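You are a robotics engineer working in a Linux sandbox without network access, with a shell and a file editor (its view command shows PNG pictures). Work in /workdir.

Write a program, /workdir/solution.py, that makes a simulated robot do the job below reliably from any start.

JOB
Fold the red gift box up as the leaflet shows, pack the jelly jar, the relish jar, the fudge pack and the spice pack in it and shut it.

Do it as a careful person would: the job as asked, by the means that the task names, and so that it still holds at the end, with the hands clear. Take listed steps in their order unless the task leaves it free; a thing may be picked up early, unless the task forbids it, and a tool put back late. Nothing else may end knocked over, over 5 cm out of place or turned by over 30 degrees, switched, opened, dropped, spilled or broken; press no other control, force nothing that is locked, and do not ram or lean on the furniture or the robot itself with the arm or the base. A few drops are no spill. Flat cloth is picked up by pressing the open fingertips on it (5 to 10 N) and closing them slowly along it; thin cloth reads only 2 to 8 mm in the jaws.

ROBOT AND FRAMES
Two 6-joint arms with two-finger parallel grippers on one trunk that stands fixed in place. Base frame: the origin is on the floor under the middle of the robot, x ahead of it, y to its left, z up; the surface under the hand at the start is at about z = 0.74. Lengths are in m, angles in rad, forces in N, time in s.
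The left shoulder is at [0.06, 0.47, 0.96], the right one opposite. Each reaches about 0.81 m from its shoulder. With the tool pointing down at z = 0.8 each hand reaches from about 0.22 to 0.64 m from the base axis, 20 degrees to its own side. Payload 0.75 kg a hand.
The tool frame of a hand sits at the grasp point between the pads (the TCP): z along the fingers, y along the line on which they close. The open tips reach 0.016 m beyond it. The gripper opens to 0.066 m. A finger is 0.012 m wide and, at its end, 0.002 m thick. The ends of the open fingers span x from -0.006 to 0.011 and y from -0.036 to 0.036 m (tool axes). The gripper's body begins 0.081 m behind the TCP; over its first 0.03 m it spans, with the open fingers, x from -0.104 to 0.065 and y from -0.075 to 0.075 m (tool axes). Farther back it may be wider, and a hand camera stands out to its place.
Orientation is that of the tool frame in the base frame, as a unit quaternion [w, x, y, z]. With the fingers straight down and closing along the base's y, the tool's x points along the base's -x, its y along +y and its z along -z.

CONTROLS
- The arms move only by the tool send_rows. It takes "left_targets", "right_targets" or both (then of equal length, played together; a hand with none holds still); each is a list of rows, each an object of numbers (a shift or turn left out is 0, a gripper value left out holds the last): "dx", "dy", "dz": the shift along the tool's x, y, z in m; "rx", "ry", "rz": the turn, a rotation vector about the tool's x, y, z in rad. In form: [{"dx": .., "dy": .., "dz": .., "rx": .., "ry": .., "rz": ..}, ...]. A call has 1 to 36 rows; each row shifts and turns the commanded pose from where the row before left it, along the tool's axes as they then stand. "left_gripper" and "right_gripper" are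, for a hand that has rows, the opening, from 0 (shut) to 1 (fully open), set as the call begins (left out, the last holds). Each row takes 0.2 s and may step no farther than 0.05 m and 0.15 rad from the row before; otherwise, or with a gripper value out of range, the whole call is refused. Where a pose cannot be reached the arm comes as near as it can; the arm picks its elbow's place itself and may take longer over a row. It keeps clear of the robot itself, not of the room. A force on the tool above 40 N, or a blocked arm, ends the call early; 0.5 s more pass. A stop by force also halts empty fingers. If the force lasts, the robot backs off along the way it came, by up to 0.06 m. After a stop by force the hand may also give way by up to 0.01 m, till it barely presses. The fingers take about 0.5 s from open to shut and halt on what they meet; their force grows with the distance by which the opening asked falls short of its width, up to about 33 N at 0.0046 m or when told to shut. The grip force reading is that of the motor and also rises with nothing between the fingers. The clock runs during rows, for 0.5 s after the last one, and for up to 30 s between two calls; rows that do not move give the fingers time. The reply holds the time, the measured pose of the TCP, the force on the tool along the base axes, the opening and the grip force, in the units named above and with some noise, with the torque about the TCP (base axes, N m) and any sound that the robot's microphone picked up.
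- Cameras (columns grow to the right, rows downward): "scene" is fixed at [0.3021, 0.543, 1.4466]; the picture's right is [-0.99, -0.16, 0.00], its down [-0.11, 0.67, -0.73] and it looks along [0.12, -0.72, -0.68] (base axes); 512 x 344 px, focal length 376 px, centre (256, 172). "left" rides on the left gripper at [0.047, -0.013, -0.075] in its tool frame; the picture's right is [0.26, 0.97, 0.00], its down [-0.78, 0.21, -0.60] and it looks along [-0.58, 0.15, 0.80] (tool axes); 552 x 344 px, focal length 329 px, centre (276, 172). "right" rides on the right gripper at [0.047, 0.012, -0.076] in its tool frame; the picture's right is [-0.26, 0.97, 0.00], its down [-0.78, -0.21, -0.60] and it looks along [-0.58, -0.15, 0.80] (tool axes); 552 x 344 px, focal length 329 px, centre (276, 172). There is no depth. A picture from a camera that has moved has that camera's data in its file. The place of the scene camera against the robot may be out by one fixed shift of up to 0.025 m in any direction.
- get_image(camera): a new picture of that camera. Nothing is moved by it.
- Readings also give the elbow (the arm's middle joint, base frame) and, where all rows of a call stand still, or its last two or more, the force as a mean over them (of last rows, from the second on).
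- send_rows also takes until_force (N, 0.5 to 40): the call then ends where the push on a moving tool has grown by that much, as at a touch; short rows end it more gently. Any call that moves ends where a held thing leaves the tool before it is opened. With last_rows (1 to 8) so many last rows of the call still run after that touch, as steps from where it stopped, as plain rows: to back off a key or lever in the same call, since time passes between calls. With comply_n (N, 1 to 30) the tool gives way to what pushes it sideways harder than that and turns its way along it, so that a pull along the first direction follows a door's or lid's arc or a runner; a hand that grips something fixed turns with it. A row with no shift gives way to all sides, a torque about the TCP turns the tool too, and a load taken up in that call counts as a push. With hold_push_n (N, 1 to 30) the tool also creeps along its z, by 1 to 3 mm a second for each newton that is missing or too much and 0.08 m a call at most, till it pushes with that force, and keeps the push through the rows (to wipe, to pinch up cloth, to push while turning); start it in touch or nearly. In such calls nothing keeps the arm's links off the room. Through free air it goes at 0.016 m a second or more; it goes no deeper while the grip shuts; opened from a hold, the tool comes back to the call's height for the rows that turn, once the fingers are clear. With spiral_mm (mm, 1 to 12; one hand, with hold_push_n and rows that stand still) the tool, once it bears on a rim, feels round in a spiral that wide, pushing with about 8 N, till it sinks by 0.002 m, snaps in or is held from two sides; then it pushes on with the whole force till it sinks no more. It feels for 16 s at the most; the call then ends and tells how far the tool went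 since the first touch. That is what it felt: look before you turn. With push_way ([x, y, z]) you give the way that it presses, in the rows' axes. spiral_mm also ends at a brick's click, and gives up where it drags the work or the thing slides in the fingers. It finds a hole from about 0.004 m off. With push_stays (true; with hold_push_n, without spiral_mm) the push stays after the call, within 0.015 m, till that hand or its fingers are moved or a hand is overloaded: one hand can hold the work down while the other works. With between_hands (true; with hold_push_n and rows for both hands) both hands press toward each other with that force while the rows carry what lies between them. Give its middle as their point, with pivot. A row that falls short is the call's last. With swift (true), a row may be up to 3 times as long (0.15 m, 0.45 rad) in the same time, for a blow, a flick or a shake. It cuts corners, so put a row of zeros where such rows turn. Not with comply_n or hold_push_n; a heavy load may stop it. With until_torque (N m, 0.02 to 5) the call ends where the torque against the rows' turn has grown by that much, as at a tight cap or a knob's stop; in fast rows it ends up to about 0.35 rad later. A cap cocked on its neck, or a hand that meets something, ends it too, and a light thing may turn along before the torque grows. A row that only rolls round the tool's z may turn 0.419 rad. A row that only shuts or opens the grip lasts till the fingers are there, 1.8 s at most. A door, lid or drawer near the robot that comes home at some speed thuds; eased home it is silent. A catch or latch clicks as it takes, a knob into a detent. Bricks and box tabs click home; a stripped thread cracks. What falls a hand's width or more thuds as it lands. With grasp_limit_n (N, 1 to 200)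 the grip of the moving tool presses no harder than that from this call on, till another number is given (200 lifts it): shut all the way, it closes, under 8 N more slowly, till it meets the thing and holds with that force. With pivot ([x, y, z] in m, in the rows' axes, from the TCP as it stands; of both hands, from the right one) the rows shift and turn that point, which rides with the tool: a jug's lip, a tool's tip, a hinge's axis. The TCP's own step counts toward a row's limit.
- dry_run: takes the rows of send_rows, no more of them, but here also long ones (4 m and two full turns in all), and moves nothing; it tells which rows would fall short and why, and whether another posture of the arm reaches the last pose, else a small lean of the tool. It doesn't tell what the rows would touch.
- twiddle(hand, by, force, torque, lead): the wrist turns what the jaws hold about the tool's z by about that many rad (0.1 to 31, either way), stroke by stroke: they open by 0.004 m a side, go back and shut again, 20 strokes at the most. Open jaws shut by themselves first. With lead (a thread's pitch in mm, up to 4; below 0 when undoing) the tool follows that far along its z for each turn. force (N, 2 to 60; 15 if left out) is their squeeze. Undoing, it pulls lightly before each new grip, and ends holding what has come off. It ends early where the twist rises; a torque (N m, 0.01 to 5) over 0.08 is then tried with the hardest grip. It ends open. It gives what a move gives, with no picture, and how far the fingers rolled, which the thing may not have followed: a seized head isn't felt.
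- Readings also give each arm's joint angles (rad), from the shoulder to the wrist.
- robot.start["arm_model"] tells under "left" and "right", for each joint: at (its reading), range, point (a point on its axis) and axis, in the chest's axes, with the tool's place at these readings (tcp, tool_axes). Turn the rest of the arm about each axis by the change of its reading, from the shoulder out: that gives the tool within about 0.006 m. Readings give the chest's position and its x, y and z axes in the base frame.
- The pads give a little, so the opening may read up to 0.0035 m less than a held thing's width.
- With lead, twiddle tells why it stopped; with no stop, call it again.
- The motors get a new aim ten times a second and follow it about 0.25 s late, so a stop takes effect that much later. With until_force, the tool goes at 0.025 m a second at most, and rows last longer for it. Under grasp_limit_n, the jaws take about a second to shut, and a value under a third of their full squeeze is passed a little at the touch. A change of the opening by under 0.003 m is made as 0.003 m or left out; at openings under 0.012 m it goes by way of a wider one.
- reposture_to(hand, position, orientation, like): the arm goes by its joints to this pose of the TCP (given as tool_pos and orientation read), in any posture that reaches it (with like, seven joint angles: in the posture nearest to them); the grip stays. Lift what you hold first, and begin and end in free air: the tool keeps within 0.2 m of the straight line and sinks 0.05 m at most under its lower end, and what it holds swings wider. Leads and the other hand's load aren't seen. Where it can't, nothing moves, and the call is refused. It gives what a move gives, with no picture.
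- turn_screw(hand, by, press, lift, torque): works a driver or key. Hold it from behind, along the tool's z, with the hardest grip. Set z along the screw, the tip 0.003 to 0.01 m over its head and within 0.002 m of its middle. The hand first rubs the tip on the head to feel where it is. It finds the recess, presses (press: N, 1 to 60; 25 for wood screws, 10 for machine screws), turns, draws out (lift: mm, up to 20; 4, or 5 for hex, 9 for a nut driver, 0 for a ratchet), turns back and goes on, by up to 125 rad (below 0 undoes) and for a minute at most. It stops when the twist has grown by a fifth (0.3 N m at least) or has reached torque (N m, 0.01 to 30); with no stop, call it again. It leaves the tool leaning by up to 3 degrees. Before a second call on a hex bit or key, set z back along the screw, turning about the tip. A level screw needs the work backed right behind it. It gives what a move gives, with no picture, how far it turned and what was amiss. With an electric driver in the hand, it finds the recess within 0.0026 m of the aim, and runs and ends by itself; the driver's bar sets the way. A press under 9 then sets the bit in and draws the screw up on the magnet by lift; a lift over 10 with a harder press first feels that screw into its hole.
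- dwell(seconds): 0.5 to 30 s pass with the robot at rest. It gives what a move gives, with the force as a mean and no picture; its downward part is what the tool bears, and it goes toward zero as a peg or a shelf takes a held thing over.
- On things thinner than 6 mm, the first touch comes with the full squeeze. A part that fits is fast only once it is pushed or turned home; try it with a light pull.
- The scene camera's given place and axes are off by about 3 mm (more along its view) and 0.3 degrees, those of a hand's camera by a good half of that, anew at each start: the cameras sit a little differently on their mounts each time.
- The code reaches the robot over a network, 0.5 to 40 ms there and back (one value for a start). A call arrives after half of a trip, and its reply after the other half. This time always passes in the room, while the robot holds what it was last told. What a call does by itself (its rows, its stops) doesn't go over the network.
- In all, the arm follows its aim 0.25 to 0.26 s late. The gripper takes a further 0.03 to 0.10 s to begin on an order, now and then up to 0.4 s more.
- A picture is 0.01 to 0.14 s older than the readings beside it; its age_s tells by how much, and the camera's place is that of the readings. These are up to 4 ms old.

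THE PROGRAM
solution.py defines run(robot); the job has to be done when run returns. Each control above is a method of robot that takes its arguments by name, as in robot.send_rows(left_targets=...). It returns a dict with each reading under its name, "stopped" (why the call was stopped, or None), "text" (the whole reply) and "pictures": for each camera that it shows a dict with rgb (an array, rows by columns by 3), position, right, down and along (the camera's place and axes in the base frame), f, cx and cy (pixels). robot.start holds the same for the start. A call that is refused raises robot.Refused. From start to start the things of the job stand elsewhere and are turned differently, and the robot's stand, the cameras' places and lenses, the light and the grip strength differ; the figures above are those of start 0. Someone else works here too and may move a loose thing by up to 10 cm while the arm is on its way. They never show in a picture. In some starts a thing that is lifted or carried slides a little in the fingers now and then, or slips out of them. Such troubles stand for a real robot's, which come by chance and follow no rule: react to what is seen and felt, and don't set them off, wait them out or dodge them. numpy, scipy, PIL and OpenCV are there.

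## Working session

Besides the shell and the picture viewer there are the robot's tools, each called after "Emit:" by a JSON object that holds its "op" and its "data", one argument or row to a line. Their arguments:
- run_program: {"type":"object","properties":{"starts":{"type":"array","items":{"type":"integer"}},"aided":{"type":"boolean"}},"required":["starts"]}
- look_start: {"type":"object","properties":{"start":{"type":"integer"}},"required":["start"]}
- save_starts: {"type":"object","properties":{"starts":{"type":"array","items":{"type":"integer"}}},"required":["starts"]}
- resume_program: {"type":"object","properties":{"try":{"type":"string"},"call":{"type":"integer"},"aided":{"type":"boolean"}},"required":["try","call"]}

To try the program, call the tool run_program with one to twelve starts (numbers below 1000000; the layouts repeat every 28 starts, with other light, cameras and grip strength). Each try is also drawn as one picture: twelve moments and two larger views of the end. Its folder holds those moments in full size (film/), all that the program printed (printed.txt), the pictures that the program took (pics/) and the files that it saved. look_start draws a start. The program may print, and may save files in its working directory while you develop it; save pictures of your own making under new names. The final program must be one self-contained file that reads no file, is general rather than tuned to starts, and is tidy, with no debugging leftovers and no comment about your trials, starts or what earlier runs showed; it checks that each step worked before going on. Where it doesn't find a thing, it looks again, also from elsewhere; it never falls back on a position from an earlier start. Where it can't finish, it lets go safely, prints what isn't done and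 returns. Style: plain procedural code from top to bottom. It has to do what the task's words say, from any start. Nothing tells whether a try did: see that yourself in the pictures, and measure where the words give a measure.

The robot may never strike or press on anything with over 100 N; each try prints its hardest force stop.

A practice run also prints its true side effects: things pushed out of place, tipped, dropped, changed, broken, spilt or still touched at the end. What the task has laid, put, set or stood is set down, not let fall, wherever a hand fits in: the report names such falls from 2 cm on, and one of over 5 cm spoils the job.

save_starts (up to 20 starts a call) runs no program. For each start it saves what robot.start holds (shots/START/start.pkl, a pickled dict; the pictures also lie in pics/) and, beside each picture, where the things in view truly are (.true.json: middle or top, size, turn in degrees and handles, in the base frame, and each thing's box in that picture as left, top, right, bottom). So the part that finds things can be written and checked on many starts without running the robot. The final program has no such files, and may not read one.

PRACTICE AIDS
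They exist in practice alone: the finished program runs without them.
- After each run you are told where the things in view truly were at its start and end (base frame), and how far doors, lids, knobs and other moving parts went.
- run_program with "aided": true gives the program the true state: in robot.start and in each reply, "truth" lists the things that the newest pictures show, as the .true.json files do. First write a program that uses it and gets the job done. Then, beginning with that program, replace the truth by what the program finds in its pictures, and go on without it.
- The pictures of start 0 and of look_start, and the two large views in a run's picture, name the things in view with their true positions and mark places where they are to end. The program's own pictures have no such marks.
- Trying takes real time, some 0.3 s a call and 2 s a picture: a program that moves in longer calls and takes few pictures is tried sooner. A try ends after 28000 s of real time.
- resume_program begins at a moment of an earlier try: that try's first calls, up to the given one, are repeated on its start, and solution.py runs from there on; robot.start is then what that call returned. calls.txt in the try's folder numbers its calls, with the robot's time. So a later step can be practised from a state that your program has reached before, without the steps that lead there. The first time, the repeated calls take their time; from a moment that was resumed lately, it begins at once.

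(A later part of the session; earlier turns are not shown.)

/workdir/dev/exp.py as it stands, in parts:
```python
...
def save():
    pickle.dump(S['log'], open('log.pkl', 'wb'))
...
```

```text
truly, at the start (base frame, m): red gift box middle [0.273, 0.051, 0.741], turned -96.0 degrees; jelly jar middle [0.529, 0.206, 0.76], turned 178.0 degrees; red gift box inside top [0.277, 0.051, 0.743], turned -96.0 degrees; relish jar middle [0.546, -0.205, 0.76], turned 164.0 degrees; fudge pack middle [0.491, 0.297, 0.75], turned 91.0 degrees; spice pack middle [0.362, -0.266, 0.75], turned 132.0 degrees; red gift box right back ear middle [0.355, -0.082, 0.741], turned to 0.0 degrees (shut 90.0, open 0.0); red gift box right lid wing middle [0.453, -0.08, 0.741], turned to 0.0 degrees (shut 90.0, open 0.0); red gift box right wall top middle [0.256, -0.115, 0.741], turned to 0.0 degrees (shut 90.0, open 0.0); red gift box right inner wall middle [0.252, -0.15, 0.741], turned to 0.0 degrees (shut 90.0, open 0.0); red gift box right outer wall middle [0.26, -0.079, 0.741], turned to 0.0 degrees (shut 90.0, open 0.0); red gift box back wall middle [0.37, 0.041, 0.741], turned to -0.0 degrees (shut 90.0, open 0.0); red gift box lid middle [0.464, 0.031, 0.741], turned to -0.0 degrees (shut 90.0, open 0.0); red gift box left back ear middle [0.381, 0.164, 0.741], turned to 0.0 degrees (shut 90.0, open 0.0); red gift box left wall top middle [0.291, 0.217, 0.741], turned to 0.0 degrees (shut 90.0, open 0.0); red gift box left inner wall middle [0.294, 0.252, 0.741], turned to 0.0 degrees (shut 90.0, open 0.0)
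truly, at the end (base frame, m): red gift box right wall top middle [0.43, -0.1, 0.807], turned to 89.1 degrees (shut 90.0, open 0.0); red gift box left wall top middle [0.428, 0.09, 0.807], turned to 89.9 degrees (shut 90.0, open 0.0); red gift box right outer wall middle [0.43, -0.104, 0.774], turned to 89.6 degrees (shut 90.0, open 0.0); red gift box left outer wall middle [0.428, 0.093, 0.774], turned to 89.6 degrees (shut 90.0, open 0.0); red gift box right inner wall middle [0.43, -0.096, 0.775], turned to 90.3 degrees (shut 90.0, open 0.0); red gift box right lid wing middle [0.43, -0.091, 0.78], turned to 93.6 degrees (shut 90.0, open 0.0); red gift box left lid wing middle [0.428, 0.082, 0.78], turned to 89.1 degrees (shut 90.0, open 0.0); red gift box left inner wall middle [0.428, 0.086, 0.775], turned to 89.5 degrees (shut 90.0, open 0.0); red gift box front wall middle [0.365, -0.006, 0.774], turned to 89.2 degrees (shut 90.0, open 0.0); red gift box lid middle [0.429, -0.005, 0.804], turned to 90.9 degrees (shut 90.0, open 0.0); red gift box back wall middle [0.492, -0.004, 0.774], turned to 91.2 degrees (shut 90.0, open 0.0)
truly, parts that move: red gift box right back ear turns from 90 (shut) to 0 (open) degrees: 0 at the start, -8.6 to 151.6 on the way, 89.6 at the end; red gift box right lid wing turns from 90 (shut) to 0 (open) degrees: 0 at the start, -0.7 to 156.9 on the way, 93.6 at the end; red gift box right wall top turns from 90 (shut) to 0 (open) degrees: 0 at the start, -17.7 to 99.1 on the way, 89.1 at the end; red gift box right inner wall turns from 90 (shut) to 0 (open) degrees: 0 at the start, -17.7 to 105.4 on the way, 90.3 at the end; red gift box right outer wall turns from 90 (shut) to 0 (open) degrees: 0 at the start, -4.6 to 90.4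 on the way, 89.6 at the end; red gift box back wall turns from 90 (shut) to 0 (open) degrees: -0 at the start, -0 to 140.1 on the way, 91.2 at the end; red gift box lid turns from 90 (shut) to 0 (open) degrees: -0 at the start, -4.1 to 91 on the way, 90.9 at the end; red gift box left back ear turns from 90 (shut) to 0 (open) degrees: 0 at the start, -27.3 to 148.4 on the way, 89.6 at the end
The box is folded, packed and shut.

start 126: the program ran to its end; ended at 847 s after 440 calls; force stops 1, the hardest at 40 N; side effects: none; picture: runs/089_start126/film.png
truly, at the start (base frame, m): red gift box middle [0.356, -0.006, 0.741], turned -117.0 degrees; jelly jar middle [0.37, 0.245, 0.76], turned 130.0 degrees; red gift box inside top [0.36, -0.008, 0.743], turned -117.0 degrees; relish jar middle [0.628, -0.273, 0.76], turned -30.0 degrees; fudge pack middle [0.579, 0.274, 0.75], turned -2.0 degrees; spice pack middle [0.364, -0.262, 0.75], turned 3.0 degrees; red gift box left front ear middle [0.329, 0.148, 0.741], turned to -0.0 degrees (shut 90.0, open 0.0); red gift box left wall top middle [0.433, 0.142, 0.741], turned to 0.0 degrees (shut 90.0, open 0.0); red gift box left inner wall middle [0.449, 0.174, 0.741], turned to 0.0 degrees (shut 90.0, open 0.0); red gift box left outer wall middle [0.417, 0.11, 0.741], turned to 0.0 degrees (shut 90.0, open 0.0); red gift box right outer wall middle [0.296, -0.122, 0.741], turned to 0.0 degrees (shut 90.0, open 0.0); red gift box right wall top middle [0.279, -0.154, 0.741], turned to 0.0 degrees (shut 90.0, open 0.0); red gift box right back ear middle [0.384, -0.159, 0.741], turned to 0.0 degrees (shut 90.0, open 0.0); red gift box right inner wall middle [0.263, -0.185, 0.741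], turned to 0.0 degrees (shut 90.0, open 0.0); red gift box left back ear middle [0.498, 0.06, 0.741], turned to 0.0 degrees (shut 90.0, open 0.0); red gift box front wall middle [0.271, 0.038, 0.741], turned to 0.0 degrees (shut 90.0, open 0.0)
truly, at the end (base frame, m): red gift box left wall top middle [0.422, 0.099, 0.807], turned to 89.3 degrees (shut 90.0, open 0.0); red gift box right wall top middle [0.43, -0.091, 0.807], turned to 88.1 degrees (shut 90.0, open 0.0); red gift box left outer wall middle [0.422, 0.103, 0.774], turned to 89.6 degrees (shut 90.0, open 0.0); red gift box left inner wall middle [0.422, 0.096, 0.775], turned to 90.0 degrees (shut 90.0, open 0.0); red gift box left lid wing middle [0.423, 0.09, 0.78], turned to 92.2 degrees (shut 90.0, open 0.0); red gift box right outer wall middle [0.43, -0.094, 0.774], turned to 89.6 degrees (shut 90.0, open 0.0); red gift box right inner wall middle [0.429, -0.087, 0.775], turned to 91.3 degrees (shut 90.0, open 0.0); red gift box right lid wing middle [0.429, -0.081, 0.78], turned to 94.0 degrees (shut 90.0, open 0.0); red gift box front wall middle [0.362, 0.002, 0.774], turned to 89.2 degrees (shut 90.0, open 0.0); red gift box lid middle [0.426, 0.004, 0.804], turned to 90.9 degrees (shut 90.0, open 0.0); red gift box back wall middle [0.489, 0.007, 0.774], turned to 91.2 degrees (shut 90.0, open 0.0)
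truly, parts that move: red gift box left front ear turns from 90 (shut) to 0 (open) degrees: -0 at the start, -25.4 to 155.3 on the way, 89.6 at the end; red gift box left wall top turns from 90 (shut) to 0 (open) degrees: 0 at the start, -0.3 to 99.3 on the way, 89.3 at the end; red gift box left inner wall turns from 90 (shut) to 0 (open) degrees: 0 at the start, 0 to 110.5 on the way, 90 at the end; red gift box left outer wall turns from 90 (shut) to 0 (open) degrees: 0 at the start, -6.1 to 90.4 on the way, 89.6 at the end; red gift box right outer wall turns from 90 (shut) to 0 (open) degrees: 0 at the start, -5.3 to 90.4 on the way, 89.6 at the end; red gift box right wall top turns from 90 (shut) to 0 (open) degrees: 0 at the start, -0.4 to 99 on the way, 88.1 at the end; red gift box right back ear turns from 90 (shut) to 0 (open) degrees: 0 at the start, -8.8 to 150.4 on the way, 89.6 at the end; red gift box right inner wall turns from 90 (shut) to 0 (open) degrees: 0 at the start, 0 to 111.9 on the way, 91.3 at the end
The box is folded, packed and shut.

start 127: the program ran to its end; ended at 875 s after 464 calls; force stops 2, the hardest at 40 N; side effects: none; picture: runs/089_start127/film.png
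truly, at the start (base frame, m): red gift box middle [0.276, -0.062, 0.741], turned -83.0 degrees; jelly jar middle [0.531, 0.238, 0.76], turned -112.0 degrees; red gift box inside top [0.28, -0.062, 0.743], turned -83.0 degrees; relish jar middle [0.432, -0.245, 0.76], turned -175.0 degrees; fudge pack middle [0.586, 0.137, 0.75], turned 97.0 degrees; spice pack middle [0.404, -0.325, 0.75], turned -67.0 degrees; red gift box right outer wall middle [0.291, -0.192, 0.741], turned to 0.0 degrees (shut 90.0, open 0.0); red gift box right back ear middle [0.385, -0.174, 0.741], turned to 0.0 degrees (shut 90.0, open 0.0); red gift box right wall top middle [0.295, -0.228, 0.741], turned to 0.0 degrees (shut 90.0, open 0.0); red gift box right inner wall middle [0.3, -0.263, 0.741], turned to 0.0 degrees (shut 90.0, open 0.0); red gift box back wall middle [0.372, -0.051, 0.741], turned to -0.0 degrees (shut 90.0, open 0.0); red gift box right front ear middle [0.196, -0.196, 0.741], turned to -0.0 degrees (shut 90.0, open 0.0); red gift box right lid wing middle [0.48, -0.151, 0.741], turned to 0.0 degrees (shut 90.0, open 0.0); red gift box front wall middle [0.181, -0.073, 0.741], turned to 0.0 degrees (shut 90.0, open 0.0); red gift box lid middle [0.467, -0.04, 0.741], turned to -0.0 degrees (shut 90.0, open 0.0); red gift box left back ear middle [0.357, 0.072, 0.741], turned to 0.0 degrees (shut 90.0, open 0.0)
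truly, at the end (base frame, m): red gift box middle [0.42, 0.001, 0.741], turned -87.0 degrees; red gift box right wall top middle [0.425, -0.094, 0.807], turned to 89.7 degrees (shut 90.0, open 0.0); red gift box left wall top middle [0.415, 0.096, 0.807], turned to 89.3 degrees (shut 90.0, open 0.0); red gift box right outer wall middle [0.425, -0.097, 0.774], turned to 89.6 degrees (shut 90.0, open 0.0); red gift box left outer wall middle [0.415, 0.099, 0.774], turned to 89.6 degrees (shut 90.0, open 0.0); red gift box right inner wall middle [0.425, -0.09, 0.775], turned to 89.7 degrees (shut 90.0, open 0.0); red gift box right lid wing middle [0.424, -0.084, 0.78], turned to 93.7 degrees (shut 90.0, open 0.0); red gift box left inner wall middle [0.415, 0.092, 0.775], turned to 90.1 degrees (shut 90.0, open 0.0); red gift box left lid wing middle [0.415, 0.087, 0.78], turned to 91.1 degrees (shut 90.0, open 0.0); red gift box front wall middle [0.356, -0.002, 0.774], turned to 89.2 degrees (shut 90.0, open 0.0); red gift box lid middle [0.42, 0.001, 0.804], turned to 90.9 degrees (shut 90.0, open 0.0); red gift box back wall middle [0.483, 0.004, 0.774], turned to 91.1 degrees (shut 90.0, open 0.0)
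truly, parts that move: red gift box right outer wall turns from 90 (shut) to 0 (open) degrees: 0 at the start, -2.1 to 90.4 on the way, 89.6 at the end; red gift box right back ear turns from 90 (shut) to 0 (open) degrees: 0 at the start, -6.8 to 148 on the way, 89.6 at the end; red gift box right wall top turns from 90 (shut) to 0 (open) degrees: 0 at the start, -0.3 to 98.5 on the way, 89.7 at the end; red gift box right inner wall turns from 90 (shut) to 0 (open) degrees: 0 at the start, 0 to 109.5 on the way, 89.7 at the end; red gift box back wall turns from 90 (shut) to 0 (open) degrees: -0 at the start, -0 to 139.1 on the way, 91.1 at the end; red gift box right front ear turns from 90 (shut) to 0 (open) degrees: -0 at the start, -28.8 to 151.7 on the way, 89.6 at the end; red gift box right lid wing turns from 90 (shut) to 0 (open) degrees: 0 at the start, -0.2 to 157 on the way, 93.7 at the end; red gift box front wall turns from 90 (shut) to 0 (open) degrees: 0 at the start, 0 to 92.3 on the way, 89.2 at the end
The box is folded, packed and shut.

start 128: the program ran to its end; ended at 856 s after 443 calls; force stops 1, the hardest at 40 N; side effects: none; picture: runs/089_start128/film.png
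truly, at the start (base frame, m): red gift box middle [0.316, -0.018, 0.741], turned -81.0 degrees; jelly jar middle [0.481, 0.254, 0.76], turned -15.0 degrees; red gift box inside top [0.319, -0.018, 0.743], turned -81.0 degrees; relish jar middle [0.468, -0.225, 0.76], turned 135.0 degrees; fudge pack middle [0.57, 0.22, 0.75], turned 140.0 degrees; spice pack middle [0.565, -0.192, 0.75], turned 5.0 degrees; red gift box right outer wall middle [0.336, -0.148, 0.741], turned to 0.0 degrees (shut 90.0, open 0.0); red gift box right wall top middle [0.342, -0.183, 0.741], turned to 0.0 degrees (shut 90.0, open 0.0); red gift box left outer wall middle [0.295, 0.111, 0.741], turned to 0.0 degrees (shut 90.0, open 0.0); red gift box left wall top middle [0.289, 0.146, 0.741], turned to 0.0 degrees (shut 90.0, open 0.0); red gift box left back ear middle [0.39, 0.119, 0.741], turned to 0.0 degrees (shut 90.0, open 0.0); red gift box right back ear middle [0.429, -0.125, 0.741], turned to 0.0 degrees (shut 90.0, open 0.0); red gift box right inner wall middle [0.348, -0.218, 0.741], turned to 0.0 degrees (shut 90.0, open 0.0); red gift box right front ear middle [0.241, -0.156, 0.741], turned to -0.0 degrees (shut 90.0, open 0.0); red gift box left inner wall middle [0.283, 0.181, 0.741], turned to 0.0 degrees (shut 90.0, open 0.0); red gift box back wall middle [0.411, -0.003, 0.741], turned to -0.0 degrees (shut 90.0, open 0.0)
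truly, at the end (base frame, m): red gift box middle [0.411, 0.006, 0.741], turned -89.0 degrees; red gift box left wall top middle [0.41, 0.101, 0.807], turned to 89.9 degrees (shut 90.0, open 0.0); red gift box right wall top middle [0.412, -0.09, 0.807], turned to 89.0 degrees (shut 90.0, open 0.0); red gift box left outer wall middle [0.41, 0.104, 0.774], turned to 89.6 degrees (shut 90.0, open 0.0); red gift box left inner wall middle [0.41, 0.097, 0.775], turned to 89.5 degrees (shut 90.0, open 0.0); red gift box left lid wing middle [0.41, 0.091, 0.78], turned to 93.5 degrees (shut 90.0, open 0.0); red gift box right outer wall middle [0.412, -0.093, 0.774], turned to 89.6 degrees (shut 90.0, open 0.0); red gift box right inner wall middle [0.412, -0.086, 0.775], turned to 90.3 degrees (shut 90.0, open 0.0); red gift box right lid wing middle [0.412, -0.079, 0.78], turned to 95.3 degrees (shut 90.0, open 0.0); red gift box front wall middle [0.347, 0.005, 0.774], turned to 89.2 degrees (shut 90.0, open 0.0); red gift box lid middle [0.411, 0.006, 0.804], turned to 90.9 degrees (shut 90.0, open 0.0); red gift box back wall middle [0.474, 0.006, 0.774], turned to 91.1 degrees (shut 90.0, open 0.0)
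truly, parts that move: red gift box right outer wall turns from 90 (shut) to 0 (open) degrees: 0 at the start, -5.3 to 90.4 on the way, 89.6 at the end; red gift box right wall top turns from 90 (shut) to 0 (open) degrees: 0 at the start, -0.2 to 99.1 on the way, 89 at the end; red gift box left outer wall turns from 90 (shut) to 0 (open) degrees: 0 at the start, -5.6 to 90.4 on the way, 89.6 at the end; red gift box left wall top turns from 90 (shut) to 0 (open) degrees: 0 at the start, -0.8 to 99.4 on the way, 89.9 at the end; red gift box left back ear turns from 90 (shut) to 0 (open) degrees: 0 at the start, -27.7 to 147.9 on the way, 89.6 at the end; red gift box right back ear turns from 90 (shut) to 0 (open) degrees: 0 at the start, -8.4 to 148.5 on the way, 89.6 at the end; red gift box right inner wall turns from 90 (shut) to 0 (open) degrees: 0 at the start, 0 to 112.4 on the way, 90.3 at the end; red gift box right front ear turns from 90 (shut) to 0 (open) degrees: -0 at the start, -31.8 to 149.2 on the way, 89.6 at the end
The box is folded, packed and shut.

start 129: the program ran to its end; ended at 866 s after 456 calls; force stops 0; side effects: none; picture: runs/089_start129/film.png
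truly, at the start (base frame, m): red gift box middle [0.278, -0.03, 0.741], turned -80.0 degrees; jelly jar middle [0.549, 0.223, 0.76], turned 127.0 degrees; red gift box inside top [0.282, -0.03, 0.743], turned -80.0 degrees; relish jar middle [0.483, -0.202, 0.76], turned 4.0 degrees; fudge pack middle [0.399, 0.178, 0.75], turned 154.0 degrees; spice pack middle [0.614, -0.247, 0.75], turned -178.0 degrees; red gift box right outer wall middle [0.3, -0.16, 0.741], turned to 0.0 degrees (shut 90.0, open 0.0); red gift box right wall top middle [0.306, -0.195, 0.741], turned to 0.0 degrees (shut 90.0, open 0.0); red gift box right back ear middle [0.393, -0.136, 0.741], turned to 0.0 degrees (shut 90.0, open 0.0); red gift box right inner wall middle [0.312, -0.23, 0.741], turned to 0.0 degrees (shut 90.0, open 0.0); red gift box right front ear middle [0.205, -0.168, 0.741], turned to -0.0 degrees (shut 90.0, open 0.0); red gift box back wall middle [0.374, -0.014, 0.741], turned to -0.0 degrees (shut 90.0, open 0.0); red gift box right lid wing middle [0.487, -0.108, 0.741], turned to 0.0 degrees (shut 90.0, open 0.0); red gift box front wall middle [0.183, -0.047, 0.741], turned to 0.0 degrees (shut 90.0, open 0.0); red gift box left outer wall middle [0.256, 0.099, 0.741], turned to 0.0 degrees (shut 90.0, open 0.0); red gift box left wall top middle [0.25, 0.134, 0.741], turned to 0.0 degrees (shut 90.0, open 0.0)
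truly, at the end (base frame, m): red gift box middle [0.419, 0.003, 0.741], turned -89.0 degrees; red gift box right wall top middle [0.42, -0.092, 0.807], turned to 89.4 degrees (shut 90.0, open 0.0); red gift box left wall top middle [0.417, 0.099, 0.807], turned to 88.6 degrees (shut 90.0, open 0.0); red gift box right outer wall middle [0.42, -0.095, 0.774], turned to 89.6 degrees (shut 90.0, open 0.0); red gift box left outer wall middle [0.417, 0.102, 0.774], turned to 89.6 degrees (shut 90.0, open 0.0); red gift box right inner wall middle [0.42, -0.088, 0.775], turned to 89.9 degrees (shut 90.0, open 0.0); red gift box right lid wing middle [0.42, -0.082, 0.78], turned to 93.2 degrees (shut 90.0, open 0.0); red gift box left inner wall middle [0.417, 0.095, 0.775], turned to 90.7 degrees (shut 90.0, open 0.0); red gift box left lid wing middle [0.418, 0.089, 0.78], turned to 93.3 degrees (shut 90.0, open 0.0); red gift box front wall middle [0.354, 0.002, 0.774], turned to 89.2 degrees (shut 90.0, open 0.0); red gift box lid middle [0.419, 0.003, 0.804], turned to 90.9 degrees (shut 90.0, open 0.0); red gift box back wall middle [0.482, 0.004, 0.774], turned to 91.1 degrees (shut 90.0, open 0.0)
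truly, parts that move: red gift box right outer wall turns from 90 (shut) to 0 (open) degrees: 0 at the start, -3.8 to 90.5 on the way, 89.6 at the end; red gift box right wall top turns from 90 (shut) to 0 (open) degrees: 0 at the start, -0.3 to 99.1 on the way, 89.4 at the end; red gift box right back ear turns from 90 (shut) to 0 (open) degrees: 0 at the start, -6.8 to 152.1 on the way, 89.6 at the end; red gift box right inner wall turns from 90 (shut) to 0 (open) degrees: 0 at the start, 0 to 110.5 on the way, 89.9 at the end; red gift box right front ear turns from 90 (shut) to 0 (open) degrees: -0 at the start, -30.4 to 161 on the way, 89.6 at the end; red gift box back wall turns from 90 (shut) to 0 (open) degrees: -0 at the start, -0 to 139.2 on the way, 91.1 at the end; red gift box right lid wing turns from 90 (shut) to 0 (open) degrees: 0 at the start, 0 to 156.3 on the way, 93.2 at the end; red gift box front wall turns from 90 (shut) to 0 (open) degrees: 0 at the start, 0 to 92.1 on the way, 89.2 at the end
The box is folded, packed and shut.

start 130: the program ran to its end; ended at 968 s after 511 calls; force stops 1, the hardest at 40 N; side effects: none; picture: runs/089_start130/film.png
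truly, at the start (base frame, m): red gift box middle [0.3, -0.069, 0.741], turned -98.0 degrees; jelly jar middle [0.581, 0.146, 0.76], turned -24.0 degrees; red gift box inside top [0.304, -0.069, 0.743], turned -98.0 degrees; relish jar middle [0.405, -0.349, 0.76], turned -102.0 degrees; fudge pack middle [0.566, 0.25, 0.75], turned -65.0 degrees; spice pack middle [0.575, -0.247, 0.75], turned 33.0 degrees; red gift box right back ear middle [0.377, -0.204, 0.741], turned to 0.0 degrees (shut 90.0, open 0.0); red gift box right outer wall middle [0.282, -0.199, 0.741], turned to 0.0 degrees (shut 90.0, open 0.0); red gift box right wall top middle [0.277, -0.234, 0.741], turned to 0.0 degrees (shut 90.0, open 0.0); red gift box right inner wall middle [0.272, -0.269, 0.741], turned to 0.0 degrees (shut 90.0, open 0.0); red gift box right lid wing middle [0.476, -0.205, 0.741], turned to 0.0 degrees (shut 90.0, open 0.0); red gift box back wall middle [0.396, -0.082, 0.741], turned to -0.0 degrees (shut 90.0, open 0.0); red gift box right front ear middle [0.189, -0.178, 0.741], turned to -0.0 degrees (shut 90.0, open 0.0); red gift box lid middle [0.49, -0.095, 0.741], turned to -0.0 degrees (shut 90.0, open 0.0); red gift box front wall middle [0.204, -0.056, 0.741], turned to 0.0 degrees (shut 90.0, open 0.0); red gift box tuck flap middle [0.58, -0.107, 0.741], turned to -0.0 degrees (shut 90.0, open 0.0)
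truly, at the end (base frame, m): red gift box right wall top middle [0.418, -0.098, 0.807], turned to 87.5 degrees (shut 90.0, open 0.0); red gift box left wall top middle [0.413, 0.092, 0.807], turned to 90.3 degrees (shut 90.0, open 0.0); red gift box right outer wall middle [0.419, -0.101, 0.774], turned to 89.6 degrees (shut 90.0, open 0.0); red gift box right inner wall middle [0.418, -0.094, 0.775], turned to 91.9 degrees (shut 90.0, open 0.0); red gift box right lid wing middle [0.418, -0.089, 0.78], turned to 92.7 degrees (shut 90.0, open 0.0); red gift box left outer wall middle [0.413, 0.096, 0.774], turned to 89.6 degrees (shut 90.0, open 0.0); red gift box left inner wall middle [0.414, 0.089, 0.774], turned to 89.1 degrees (shut 90.0, open 0.0); red gift box left lid wing middle [0.414, 0.083, 0.78], turned to 91.9 degrees (shut 90.0, open 0.0); red gift box front wall middle [0.352, -0.004, 0.774], turned to 89.2 degrees (shut 90.0, open 0.0); red gift box lid middle [0.416, -0.003, 0.804], turned to 90.9 degrees (shut 90.0, open 0.0); red gift box back wall middle [0.479, -0.001, 0.774], turned to 91.1 degrees (shut 90.0, open 0.0)
truly, parts that move: red gift box right back ear turns from 90 (shut) to 0 (open) degrees: 0 at the start, -8.4 to 150.2 on the way, 89.6 at the end; red gift box right outer wall turns from 90 (shut) to 0 (open) degrees: 0 at the start, -6 to 90.4 on the way, 89.6 at the end; red gift box right wall top turns from 90 (shut) to 0 (open) degrees: 0 at the start, -0.3 to 93.2 on the way, 87.5 at the end; red gift box right inner wall turns from 90 (shut) to 0 (open) degrees: 0 at the start, -0.1 to 113.2 on the way, 91.9 at the end; red gift box right lid wing turns from 90 (shut) to 0 (open) degrees: 0 at the start, -0.9 to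 155.4 on the way, 92.7 at the end; red gift box back wall turns from 90 (shut) to 0 (open) degrees: -0 at the start, -0 to 140 on the way, 91.1 at the end; red gift box right front ear turns from 90 (shut) to 0 (open) degrees: -0 at the start, -30.2 to 155.6 on the way, 89.6 at the end; red gift box lid turns from 90 (shut) to 0 (open) degrees: -0 at the start, -2.7 to 91 on the way, 90.9 at the end
The box is folded, packed and shut.

start 131: the program ran to its end; ended at 899 s after 489 calls; force stops 0; side effects: none; picture: runs/089_start131/film.png
truly, at the start (base frame, m): red gift box middle [0.293, 0.061, 0.741], turned -76.0 degrees; jelly jar middle [0.446, 0.372, 0.76], turned -81.0 degrees; red gift box inside top [0.297, 0.062, 0.743], turned -76.0 degrees; relish jar middle [0.583, -0.141, 0.76], turned -24.0 degrees; fudge pack middle [0.619, 0.228, 0.75], turned 90.0 degrees; spice pack middle [0.577, -0.223, 0.75], turned 177.0 degrees; red gift box left back ear middle [0.355, 0.204, 0.741], turned to 0.0 degrees (shut 90.0, open 0.0); red gift box left outer wall middle [0.261, 0.188, 0.741], turned to 0.0 degrees (shut 90.0, open 0.0); red gift box left wall top middle [0.253, 0.223, 0.741], turned to 0.0 degrees (shut 90.0, open 0.0); red gift box left lid wing middle [0.453, 0.216, 0.741], turned to 0.0 degrees (shut 90.0, open 0.0); red gift box left inner wall middle [0.244, 0.257, 0.741], turned to 0.0 degrees (shut 90.0, open 0.0); red gift box right wall top middle [0.334, -0.101, 0.741], turned to 0.0 degrees (shut 90.0, open 0.0); red gift box right outer wall middle [0.325, -0.066, 0.741], turned to 0.0 degrees (shut 90.0, open 0.0); red gift box right inner wall middle [0.342, -0.135, 0.741], turned to 0.0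 degrees (shut 90.0, open 0.0); red gift box back wall middle [0.387, 0.084, 0.741], turned to -0.0 degrees (shut 90.0, open 0.0); red gift box right back ear middle [0.415, -0.036, 0.741], turned to 0.0 degrees (shut 90.0, open 0.0)
truly, at the end (base frame, m): red gift box right wall top middle [0.435, -0.094, 0.807], turned to 87.7 degrees (shut 90.0, open 0.0); red gift box left wall top middle [0.432, 0.096, 0.807], turned to 88.0 degrees (shut 90.0, open 0.0); red gift box right outer wall middle [0.435, -0.097, 0.774], turned to 89.6 degrees (shut 90.0, open 0.0); red gift box left outer wall middle [0.432, 0.1, 0.774], turned to 89.6 degrees (shut 90.0, open 0.0); red gift box right inner wall middle [0.435, -0.09, 0.775], turned to 91.7 degrees (shut 90.0, open 0.0); red gift box right lid wing middle [0.435, -0.085, 0.78], turned to 92.1 degrees (shut 90.0, open 0.0); red gift box left inner wall middle [0.432, 0.093, 0.775], turned to 91.4 degrees (shut 90.0, open 0.0); red gift box left lid wing middle [0.432, 0.088, 0.78], turned to 90.2 degrees (shut 90.0, open 0.0); red gift box front wall middle [0.369, 0.0, 0.774], turned to 89.2 degrees (shut 90.0, open 0.0); red gift box lid middle [0.434, 0.001, 0.804], turned to 90.9 degrees (shut 90.0, open 0.0); red gift box back wall middle [0.497, 0.002, 0.774], turned to 91.1 degrees (shut 90.0, open 0.0)
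truly, parts that move: red gift box left back ear turns from 90 (shut) to 0 (open) degrees: 0 at the start, -26.1 to 146.5 on the way, 89.6 at the end; red gift box left outer wall turns from 90 (shut) to 0 (open) degrees: 0 at the start, -5.8 to 90.4 on the way, 89.6 at the end; red gift box left wall top turns from 90 (shut) to 0 (open) degrees: 0 at the start, -0.2 to 98.9 on the way, 88 at the end; red gift box left lid wing turns from 90 (shut) to 0 (open) degrees: 0 at the start, 0 to 151.3 on the way, 90.2 at the end; red gift box left inner wall turns from 90 (shut) to 0 (open) degrees: 0 at the start, 0 to 115.5 on the way, 91.4 at the end; red gift box right wall top turns from 90 (shut) to 0 (open) degrees: 0 at the start, -0.3 to 99.4 on the way, 87.7 at the end; red gift box right outer wall turns from 90 (shut) to 0 (open) degrees: 0 at the start, -6.1 to 90.4 on the way, 89.6 at the end; red gift box right inner wall turns from 90 (shut) to 0 (open) degrees: 0 at the start, 0 to 113.3 on the way, 91.7 at the end
The box is folded, packed and shut.

start 132: the program ran to its end; ended at 919 s after 493 calls; force stops 0; side effects: none; picture: runs/089_start132/film.png
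truly, at the start (base frame, m): red gift box middle [0.293, 0.033, 0.741], turned -117.0 degrees; jelly jar middle [0.374, 0.302, 0.76], turned 106.0 degrees; red gift box inside top [0.297, 0.031, 0.743], turned -117.0 degrees; relish jar middle [0.582, -0.219, 0.76], turned -102.0 degrees; fudge pack middle [0.504, 0.347, 0.75], turned 53.0 degrees; spice pack middle [0.4, -0.242, 0.75], turned 0.0 degrees; red gift box left wall top middle [0.37, 0.182, 0.741], turned to 0.0 degrees (shut 90.0, open 0.0); red gift box left inner wall middle [0.386, 0.213, 0.741], turned to 0.0 degrees (shut 90.0, open 0.0); red gift box left outer wall middle [0.353, 0.15, 0.741], turned to 0.0 degrees (shut 90.0, open 0.0); red gift box right back ear middle [0.322, -0.12, 0.741], turned to 0.0 degrees (shut 90.0, open 0.0); red gift box left front ear middle [0.265, 0.187, 0.741], turned to -0.0 degrees (shut 90.0, open 0.0); red gift box right lid wing middle [0.414, -0.154, 0.741], turned to 0.0 degrees (shut 90.0, open 0.0); red gift box left back ear middle [0.435, 0.1, 0.741], turned to 0.0 degrees (shut 90.0, open 0.0); red gift box right outer wall middle [0.234, -0.083, 0.741], turned to 0.0 degrees (shut 90.0, open 0.0); red gift box right wall top middle [0.217, -0.115, 0.741], turned to 0.0 degrees (shut 90.0, open 0.0); red gift box right inner wall middle [0.201, -0.147, 0.741], turned to 0.0 degrees (shut 90.0, open 0.0)
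truly, at the end (base frame, m): red gift box right wall top middle [0.426, -0.094, 0.807], turned to 88.9 degrees (shut 90.0, open 0.0); red gift box left wall top middle [0.423, 0.096, 0.807], turned to 88.5 degrees (shut 90.0, open 0.0); red gift box right outer wall middle [0.426, -0.098, 0.774], turned to 89.6 degrees (shut 90.0, open 0.0); red gift box right inner wall middle [0.426, -0.09, 0.775], turned to 90.4 degrees (shut 90.0, open 0.0); red gift box left outer wall middle [0.423, 0.099, 0.774], turned to 89.6 degrees (shut 90.0, open 0.0); red gift box right lid wing middle [0.426, -0.086, 0.78], turned to 90.1 degrees (shut 90.0, open 0.0); red gift box left inner wall middle [0.423, 0.092, 0.775], turned to 90.9 degrees (shut 90.0, open 0.0); red gift box left lid wing middle [0.423, 0.088, 0.78], turned to 90.1 degrees (shut 90.0, open 0.0); red gift box front wall middle [0.36, 0.0, 0.774], turned to 89.2 degrees (shut 90.0, open 0.0); red gift box lid middle [0.425, 0.001, 0.804], turned to 90.9 degrees (shut 90.0, open 0.0); red gift box back wall middle [0.488, 0.002, 0.774], turned to 91.1 degrees (shut 90.0, open 0.0)
truly, parts that move: red gift box left wall top turns from 90 (shut) to 0 (open) degrees: 0 at the start, -0.3 to 99 on the way, 88.5 at the end; red gift box left inner wall turns from 90 (shut) to 0 (open) degrees: 0 at the start, 0 to 108.6 on the way, 90.9 at the end; red gift box left outer wall turns from 90 (shut) to 0 (open) degrees: 0 at the start, -4.5 to 90.4 on the way, 89.6 at the end; red gift box right back ear turns from 90 (shut) to 0 (open) degrees: 0 at the start, -8.5 to 145.9 on the way, 89.6 at the end; red gift box left front ear turns from 90 (shut) to 0 (open) degrees: -0 at the start, -26.7 to 152.7 on the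 way, 89.6 at the end; red gift box right lid wing turns from 90 (shut) to 0 (open) degrees: 0 at the start, -1.1 to 151.2 on the way, 90.1 at the end; red gift box left back ear turns from 90 (shut) to 0 (open) degrees: 0 at the start, -27.4 to 144.1 on the way, 89.6 at the end; red gift box right outer wall turns from 90 (shut) to 0 (open) degrees: 0 at the start, -5.6 to 90.4 on the way, 89.6 at the end
The box is folded, packed and shut.

start 133: the program ran to its end; ended at 883 s after 468 calls; force stops 0; side effects: none; picture: runs/089_start133/film.png
truly, at the start (base frame, m): red gift box middle [0.279, 0.031, 0.741], turned -105.0 degrees; jelly jar middle [0.477, 0.21, 0.76], turned 74.0 degrees; red gift box inside top [0.283, 0.03, 0.743], turned -105.0 degrees; relish jar middle [0.553, -0.199, 0.76], turned 84.0 degrees; fudge pack middle [0.539, 0.306, 0.75], turned 157.0 degrees; spice pack middle [0.637, -0.253, 0.75], turned 87.0 degrees; red gift box left wall top middle [0.323, 0.192, 0.741], turned to 0.0 degrees (shut 90.0, open 0.0); red gift box left inner wall middle [0.332, 0.226, 0.741], turned to 0.0 degrees (shut 90.0, open 0.0); red gift box left outer wall middle [0.313, 0.157, 0.741], turned to 0.0 degrees (shut 90.0, open 0.0); red gift box left back ear middle [0.403, 0.125, 0.741], turned to 0.0 degrees (shut 90.0, open 0.0); red gift box left front ear middle [0.219, 0.175, 0.741], turned to -0.0 degrees (shut 90.0, open 0.0); red gift box left lid wing middle [0.494, 0.088, 0.741], turned to 0.0 degrees (shut 90.0, open 0.0); red gift box back wall middle [0.372, 0.006, 0.741], turned to -0.0 degrees (shut 90.0, open 0.0); red gift box lid middle [0.464, -0.019, 0.741], turned to -0.0 degrees (shut 90.0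, open 0.0); red gift box front wall middle [0.186, 0.056, 0.741], turned to 0.0 degrees (shut 90.0, open 0.0); red gift box tuck flap middle [0.552, -0.043, 0.741], turned to -0.0 degrees (shut 90.0, open 0.0)
truly, at the end (base frame, m): red gift box left wall top middle [0.412, 0.1, 0.806], turned to 90.4 degrees (shut 90.0, open 0.0); red gift box right wall top middle [0.417, -0.09, 0.807], turned to 88.1 degrees (shut 90.0, open 0.0); red gift box left outer wall middle [0.411, 0.103, 0.774], turned to 89.6 degrees (shut 90.0, open 0.0); red gift box left inner wall middle [0.412, 0.096, 0.774], turned to 88.9 degrees (shut 90.0, open 0.0); red gift box left lid wing middle [0.412, 0.092, 0.78], turned to 90.2 degrees (shut 90.0, open 0.0); red gift box right outer wall middle [0.417, -0.094, 0.774], turned to 89.6 degrees (shut 90.0, open 0.0); red gift box right inner wall middle [0.417, -0.086, 0.775], turned to 91.3 degrees (shut 90.0, open 0.0); red gift box right lid wing middle [0.417, -0.081, 0.78], turned to 92.5 degrees (shut 90.0, open 0.0); red gift box front wall middle [0.35, 0.003, 0.774], turned to 89.2 degrees (shut 90.0, open 0.0); red gift box lid middle [0.415, 0.005, 0.804], turned to 90.9 degrees (shut 90.0, open 0.0); red gift box back wall middle [0.478, 0.007, 0.774], turned to 91.1 degrees (shut 90.0, open 0.0)
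truly, parts that move: red gift box left wall top turns from 90 (shut) to 0 (open) degrees: 0 at the start, -11.5 to 99.2 on the way, 90.4 at the end; red gift box left inner wall turns from 90 (shut) to 0 (open) degrees: 0 at the start, -9 to 109.7 on the way, 88.9 at the end; red gift box left outer wall turns from 90 (shut) to 0 (open) degrees: 0 at the start, -3.8 to 90.4 on the way, 89.6 at the end; red gift box left back ear turns from 90 (shut) to 0 (open) degrees: 0 at the start, -26.6 to 146.3 on the way, 89.6 at the end; red gift box left front ear turns from 90 (shut) to 0 (open) degrees: -0 at the start, -25.2 to 157.4 on the way, 89.6 at the end; red gift box left lid wing turns from 90 (shut) to 0 (open) degrees: 0 at the start, 0 to 151.2 on the way, 90.2 at the end; red gift box back wall turns from 90 (shut) to 0 (open) degrees: -0 at the start, -0 to 139.3 on the way, 91.1 at the end; red gift box lid turns from 90 (shut) to 0 (open) degrees: -0 at the start, -4.4 to 91 on the way, 90.9 at the end
The box is folded, packed and shut.
```

```bash
cd /workdir && cmp solution.py old/final_089.py && echo same && wc -l solution.py && ls runs | grep '^089' && ls runs/089_start122 && ls runs/089_start122/film && ls runs/089_start122/pics | tail -20
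```

```text
same
1764 solution.py
089_start122
089_start123
089_start124
089_start125
089_start126
089_start127
089_start128
089_start129
089_start130
089_start131
089_start132
089_start133
calls.txt
film
film.png
pics
printed.txt
solution.py
00_0s.png
01_71s.png
02_139s.png
03_235s.png
04_417s.png
05_492s.png
06_544s.png
07_610s.png
08_802s.png
09_829s.png
10_907s.png
11_975s.png
526_left.json
526_left.png
527_right.json
527_right.png
528_scene.json
528_scene.png
539_scene.json
539_scene.png
540_left.json
540_left.png
549_scene.json
549_scene.png
550_right.json
550_right.png
570_left.json
570_left.png
571_right.json
571_right.png
572_scene.json
572_scene.png
```

```bash
cd /workdir && for s in 122 123 124 125 126 127 128 129 130 131 132 133; do echo "== $s"; ls runs/089_start$s/film | tr '\n' ' '; echo; tail -8 runs/089_start$s/printed.txt | cut -c1-200; done
```

```text
== 122
00_0s.png 01_71s.png 02_139s.png 03_235s.png 04_417s.png 05_492s.png 06_544s.png 07_610s.png 08_802s.png 09_829s.png 10_907s.png 11_975s.png 
The box is folded, packed and shut.
== 123
00_0s.png 01_71s.png 02_101s.png 03_180s.png 04_248s.png 05_396s.png 06_434s.png 07_502s.png 08_583s.png 09_729s.png 10_807s.png 11_876s.png 
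The box is folded, packed and shut.
== 124
00_0s.png 01_67s.png 02_117s.png 03_197s.png 04_294s.png 05_443s.png 06_482s.png 07_548s.png 08_638s.png 09_795s.png 10_875s.png 11_943s.png 
The box is folded, packed and shut.
== 125
00_0s.png 01_71s.png 02_122s.png 03_224s.png 04_373s.png 05_455s.png 06_535s.png 07_555s.png 08_699s.png 09_827s.png 10_870s.png 11_939s.png 
The box is folded, packed and shut.
== 126
00_0s.png 01_45s.png 02_91s.png 03_159s.png 04_232s.png 05_331s.png 06_432s.png 07_477s.png 08_535s.png 09_637s.png 10_744s.png 11_847s.png 
The box is folded, packed and shut.
== 127
00_0s.png 01_49s.png 02_120s.png 03_154s.png 04_225s.png 05_348s.png 06_445s.png 07_510s.png 08_544s.png 09_638s.png 10_808s.png 11_875s.png 
The box is folded, packed and shut.
== 128
00_0s.png 01_47s.png 02_96s.png 03_158s.png 04_242s.png 05_342s.png 06_431s.png 07_482s.png 08_539s.png 09_670s.png 10_753s.png 11_856s.png 
The box is folded, packed and shut.
== 129
00_0s.png 01_46s.png 02_115s.png 03_156s.png 04_227s.png 05_336s.png 06_434s.png 07_498s.png 08_533s.png 09_623s.png 10_798s.png 11_866s.png 
The box is folded, packed and shut.
== 130
00_0s.png 01_72s.png 02_119s.png 03_220s.png 04_294s.png 05_448s.png 06_489s.png 07_559s.png 08_649s.png 09_820s.png 10_900s.png 11_968s.png 
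The box is folded, packed and shut.
== 131
00_0s.png 01_70s.png 02_105s.png 03_184s.png 04_272s.png 05_395s.png 06_440s.png 07_516s.png 08_578s.png 09_753s.png 10_831s.png 11_899s.png 
The box is folded, packed and shut.
== 132
00_0s.png 01_70s.png 02_114s.png 03_198s.png 04_325s.png 05_428s.png 06_487s.png 07_531s.png 08_674s.png 09_808s.png 10_851s.png 11_919s.png 
The box is folded, packed and shut.
== 133
00_0s.png 01_49s.png 02_110s.png 03_169s.png 04_227s.png 05_340s.png 06_449s.png 07_498s.png 08_553s.png 09_656s.png 10_815s.png 11_883s.png 
The box is folded, packed and shut.
```

View /workdir/runs/089_start122/film.png

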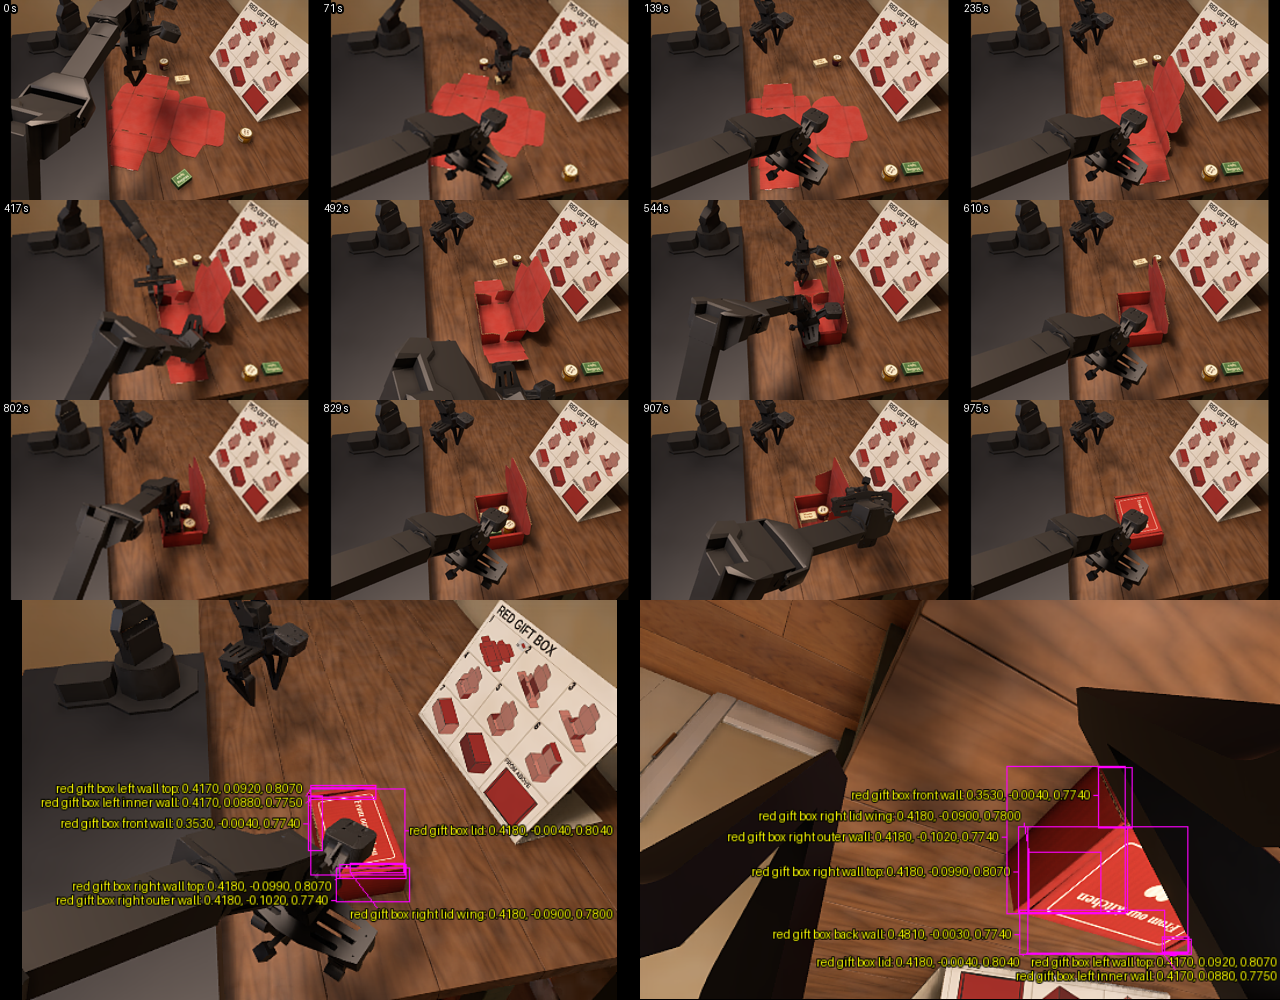

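```bash
cd /workdir && for s in 122 123 124 125 126 127 128 129 130 131 132 133; do echo "== $s"; ls runs/089_start$s/pics | grep png | tail -22 | tr '\n' ' '; echo; done; sed -n '/^def run/,$p' solution.py
```

```text
== 122
482_right.png 487_right.png 494_right.png 498_left.png 499_right.png 500_scene.png 503_scene.png 508_left.png 509_right.png 510_scene.png 521_scene.png 522_right.png 526_left.png 527_right.png 528_scene.png 539_scene.png 540_left.png 549_scene.png 550_right.png 570_left.png 571_right.png 572_scene.png 
== 123
407_right.png 408_scene.png 411_right.png 420_right.png 424_right.png 429_right.png 436_right.png 440_left.png 441_right.png 442_scene.png 453_scene.png 454_right.png 458_left.png 459_right.png 460_scene.png 471_scene.png 472_left.png 481_scene.png 482_right.png 504_left.png 505_right.png 506_scene.png 
== 124
450_left.png 455_left.png 456_right.png 457_scene.png 460_right.png 465_right.png 471_right.png 475_left.png 476_right.png 477_scene.png 488_scene.png 489_right.png 493_left.png 494_right.png 495_scene.png 506_scene.png 507_left.png 516_scene.png 517_right.png 537_left.png 538_right.png 539_scene.png 
== 125
454_right.png 459_right.png 465_right.png 469_left.png 470_right.png 471_scene.png 474_scene.png 479_left.png 480_right.png 481_scene.png 492_scene.png 493_right.png 497_left.png 498_right.png 499_scene.png 510_scene.png 511_left.png 520_scene.png 521_right.png 541_left.png 542_right.png 543_scene.png 
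== 126
384_left.png 388_left.png 389_right.png 390_scene.png 393_right.png 398_right.png 404_right.png 408_left.png 409_right.png 410_scene.png 421_scene.png 422_right.png 426_left.png 427_right.png 428_scene.png 439_scene.png 440_left.png 449_scene.png 450_right.png 470_left.png 471_right.png 472_scene.png 
== 127
411_left.png 415_left.png 416_right.png 417_scene.png 420_right.png 425_right.png 431_right.png 435_left.png 436_right.png 437_scene.png 448_scene.png 449_right.png 453_left.png 454_right.png 455_scene.png 466_scene.png 467_left.png 476_scene.png 477_right.png 497_left.png 498_right.png 499_scene.png 
== 128
391_left.png 395_left.png 396_right.png 397_scene.png 400_right.png 405_right.png 411_right.png 415_left.png 416_right.png 417_scene.png 428_scene.png 429_right.png 433_left.png 434_right.png 435_scene.png 446_scene.png 447_left.png 456_scene.png 457_right.png 477_left.png 478_right.png 479_scene.png 
== 129
403_left.png 407_left.png 408_right.png 409_scene.png 412_right.png 417_right.png 423_right.png 427_left.png 428_right.png 429_scene.png 440_scene.png 441_right.png 445_left.png 446_right.png 447_scene.png 458_scene.png 459_left.png 468_scene.png 469_right.png 489_left.png 490_right.png 491_scene.png 
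== 130
461_right.png 463_left.png 464_right.png 465_scene.png 468_right.png 473_right.png 479_right.png 483_left.png 484_right.png 485_scene.png 496_scene.png 497_right.png 501_left.png 502_right.png 503_scene.png 514_scene.png 515_left.png 524_scene.png 525_right.png 545_left.png 546_right.png 547_scene.png 
== 131
436_left.png 440_left.png 441_right.png 442_scene.png 445_right.png 450_right.png 456_right.png 460_left.png 461_right.png 462_scene.png 473_scene.png 474_right.png 478_left.png 479_right.png 480_scene.png 491_scene.png 492_left.png 501_scene.png 502_right.png 522_left.png 523_right.png 524_scene.png 
== 132
437_right.png 442_right.png 449_right.png 453_left.png 454_right.png 455_scene.png 458_scene.png 463_left.png 464_right.png 465_scene.png 476_scene.png 477_right.png 481_left.png 482_right.png 483_scene.png 494_scene.png 495_left.png 504_scene.png 505_right.png 525_left.png 526_right.png 527_scene.png 
== 133
416_right.png 418_left.png 419_right.png 420_scene.png 423_right.png 428_right.png 434_right.png 438_left.png 439_right.png 440_scene.png 451_scene.png 452_right.png 456_left.png 457_right.png 458_scene.png 469_scene.png 470_left.png 479_scene.png 480_right.png 500_left.png 501_right.png 502_scene.png 
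def run(robot):
    steps = [('find the box, the jars and the packs', survey), ('make room on the table', clear_table), ('fold the box', fold_tray),
             ('pack the jars and the packs', pack_all), ('shut the lid', shut_lid)]
    set_up(robot)
    for done, (_, step) in enumerate(steps):
        try:
            step(robot)
        except (Stuck, robot.Refused) as trouble:
            print(f'Stopped: {trouble}. Not done: ' + '; '.join(words for words, _ in steps[done:]) + '.')
            try:
                withdraw(robot)
            except (Stuck, robot.Refused) as further:
                print(f'The hands are not quite clear: {further}.')
            return
    print('The box is folded, packed and shut.')
```

```bash
cd /workdir && python3 - <<'E'
from PIL import Image, ImageDraw
import glob
W,H=426,287
M=Image.new('RGB',(W*4,H*3))
for i,s in enumerate(range(122,134)):
    f=sorted(glob.glob(f'runs/089_start{s}/film/*.png'))[-1]
    im=Image.open(f).convert('RGB').resize((W,H))
    ImageDraw.Draw(im).text((4,4),str(s),fill=(255,255,0))
    M.paste(im,((i%4)*W,(i//4)*H))
M.save('/tmp/end089.png')
E
```

```text
(no output)
```

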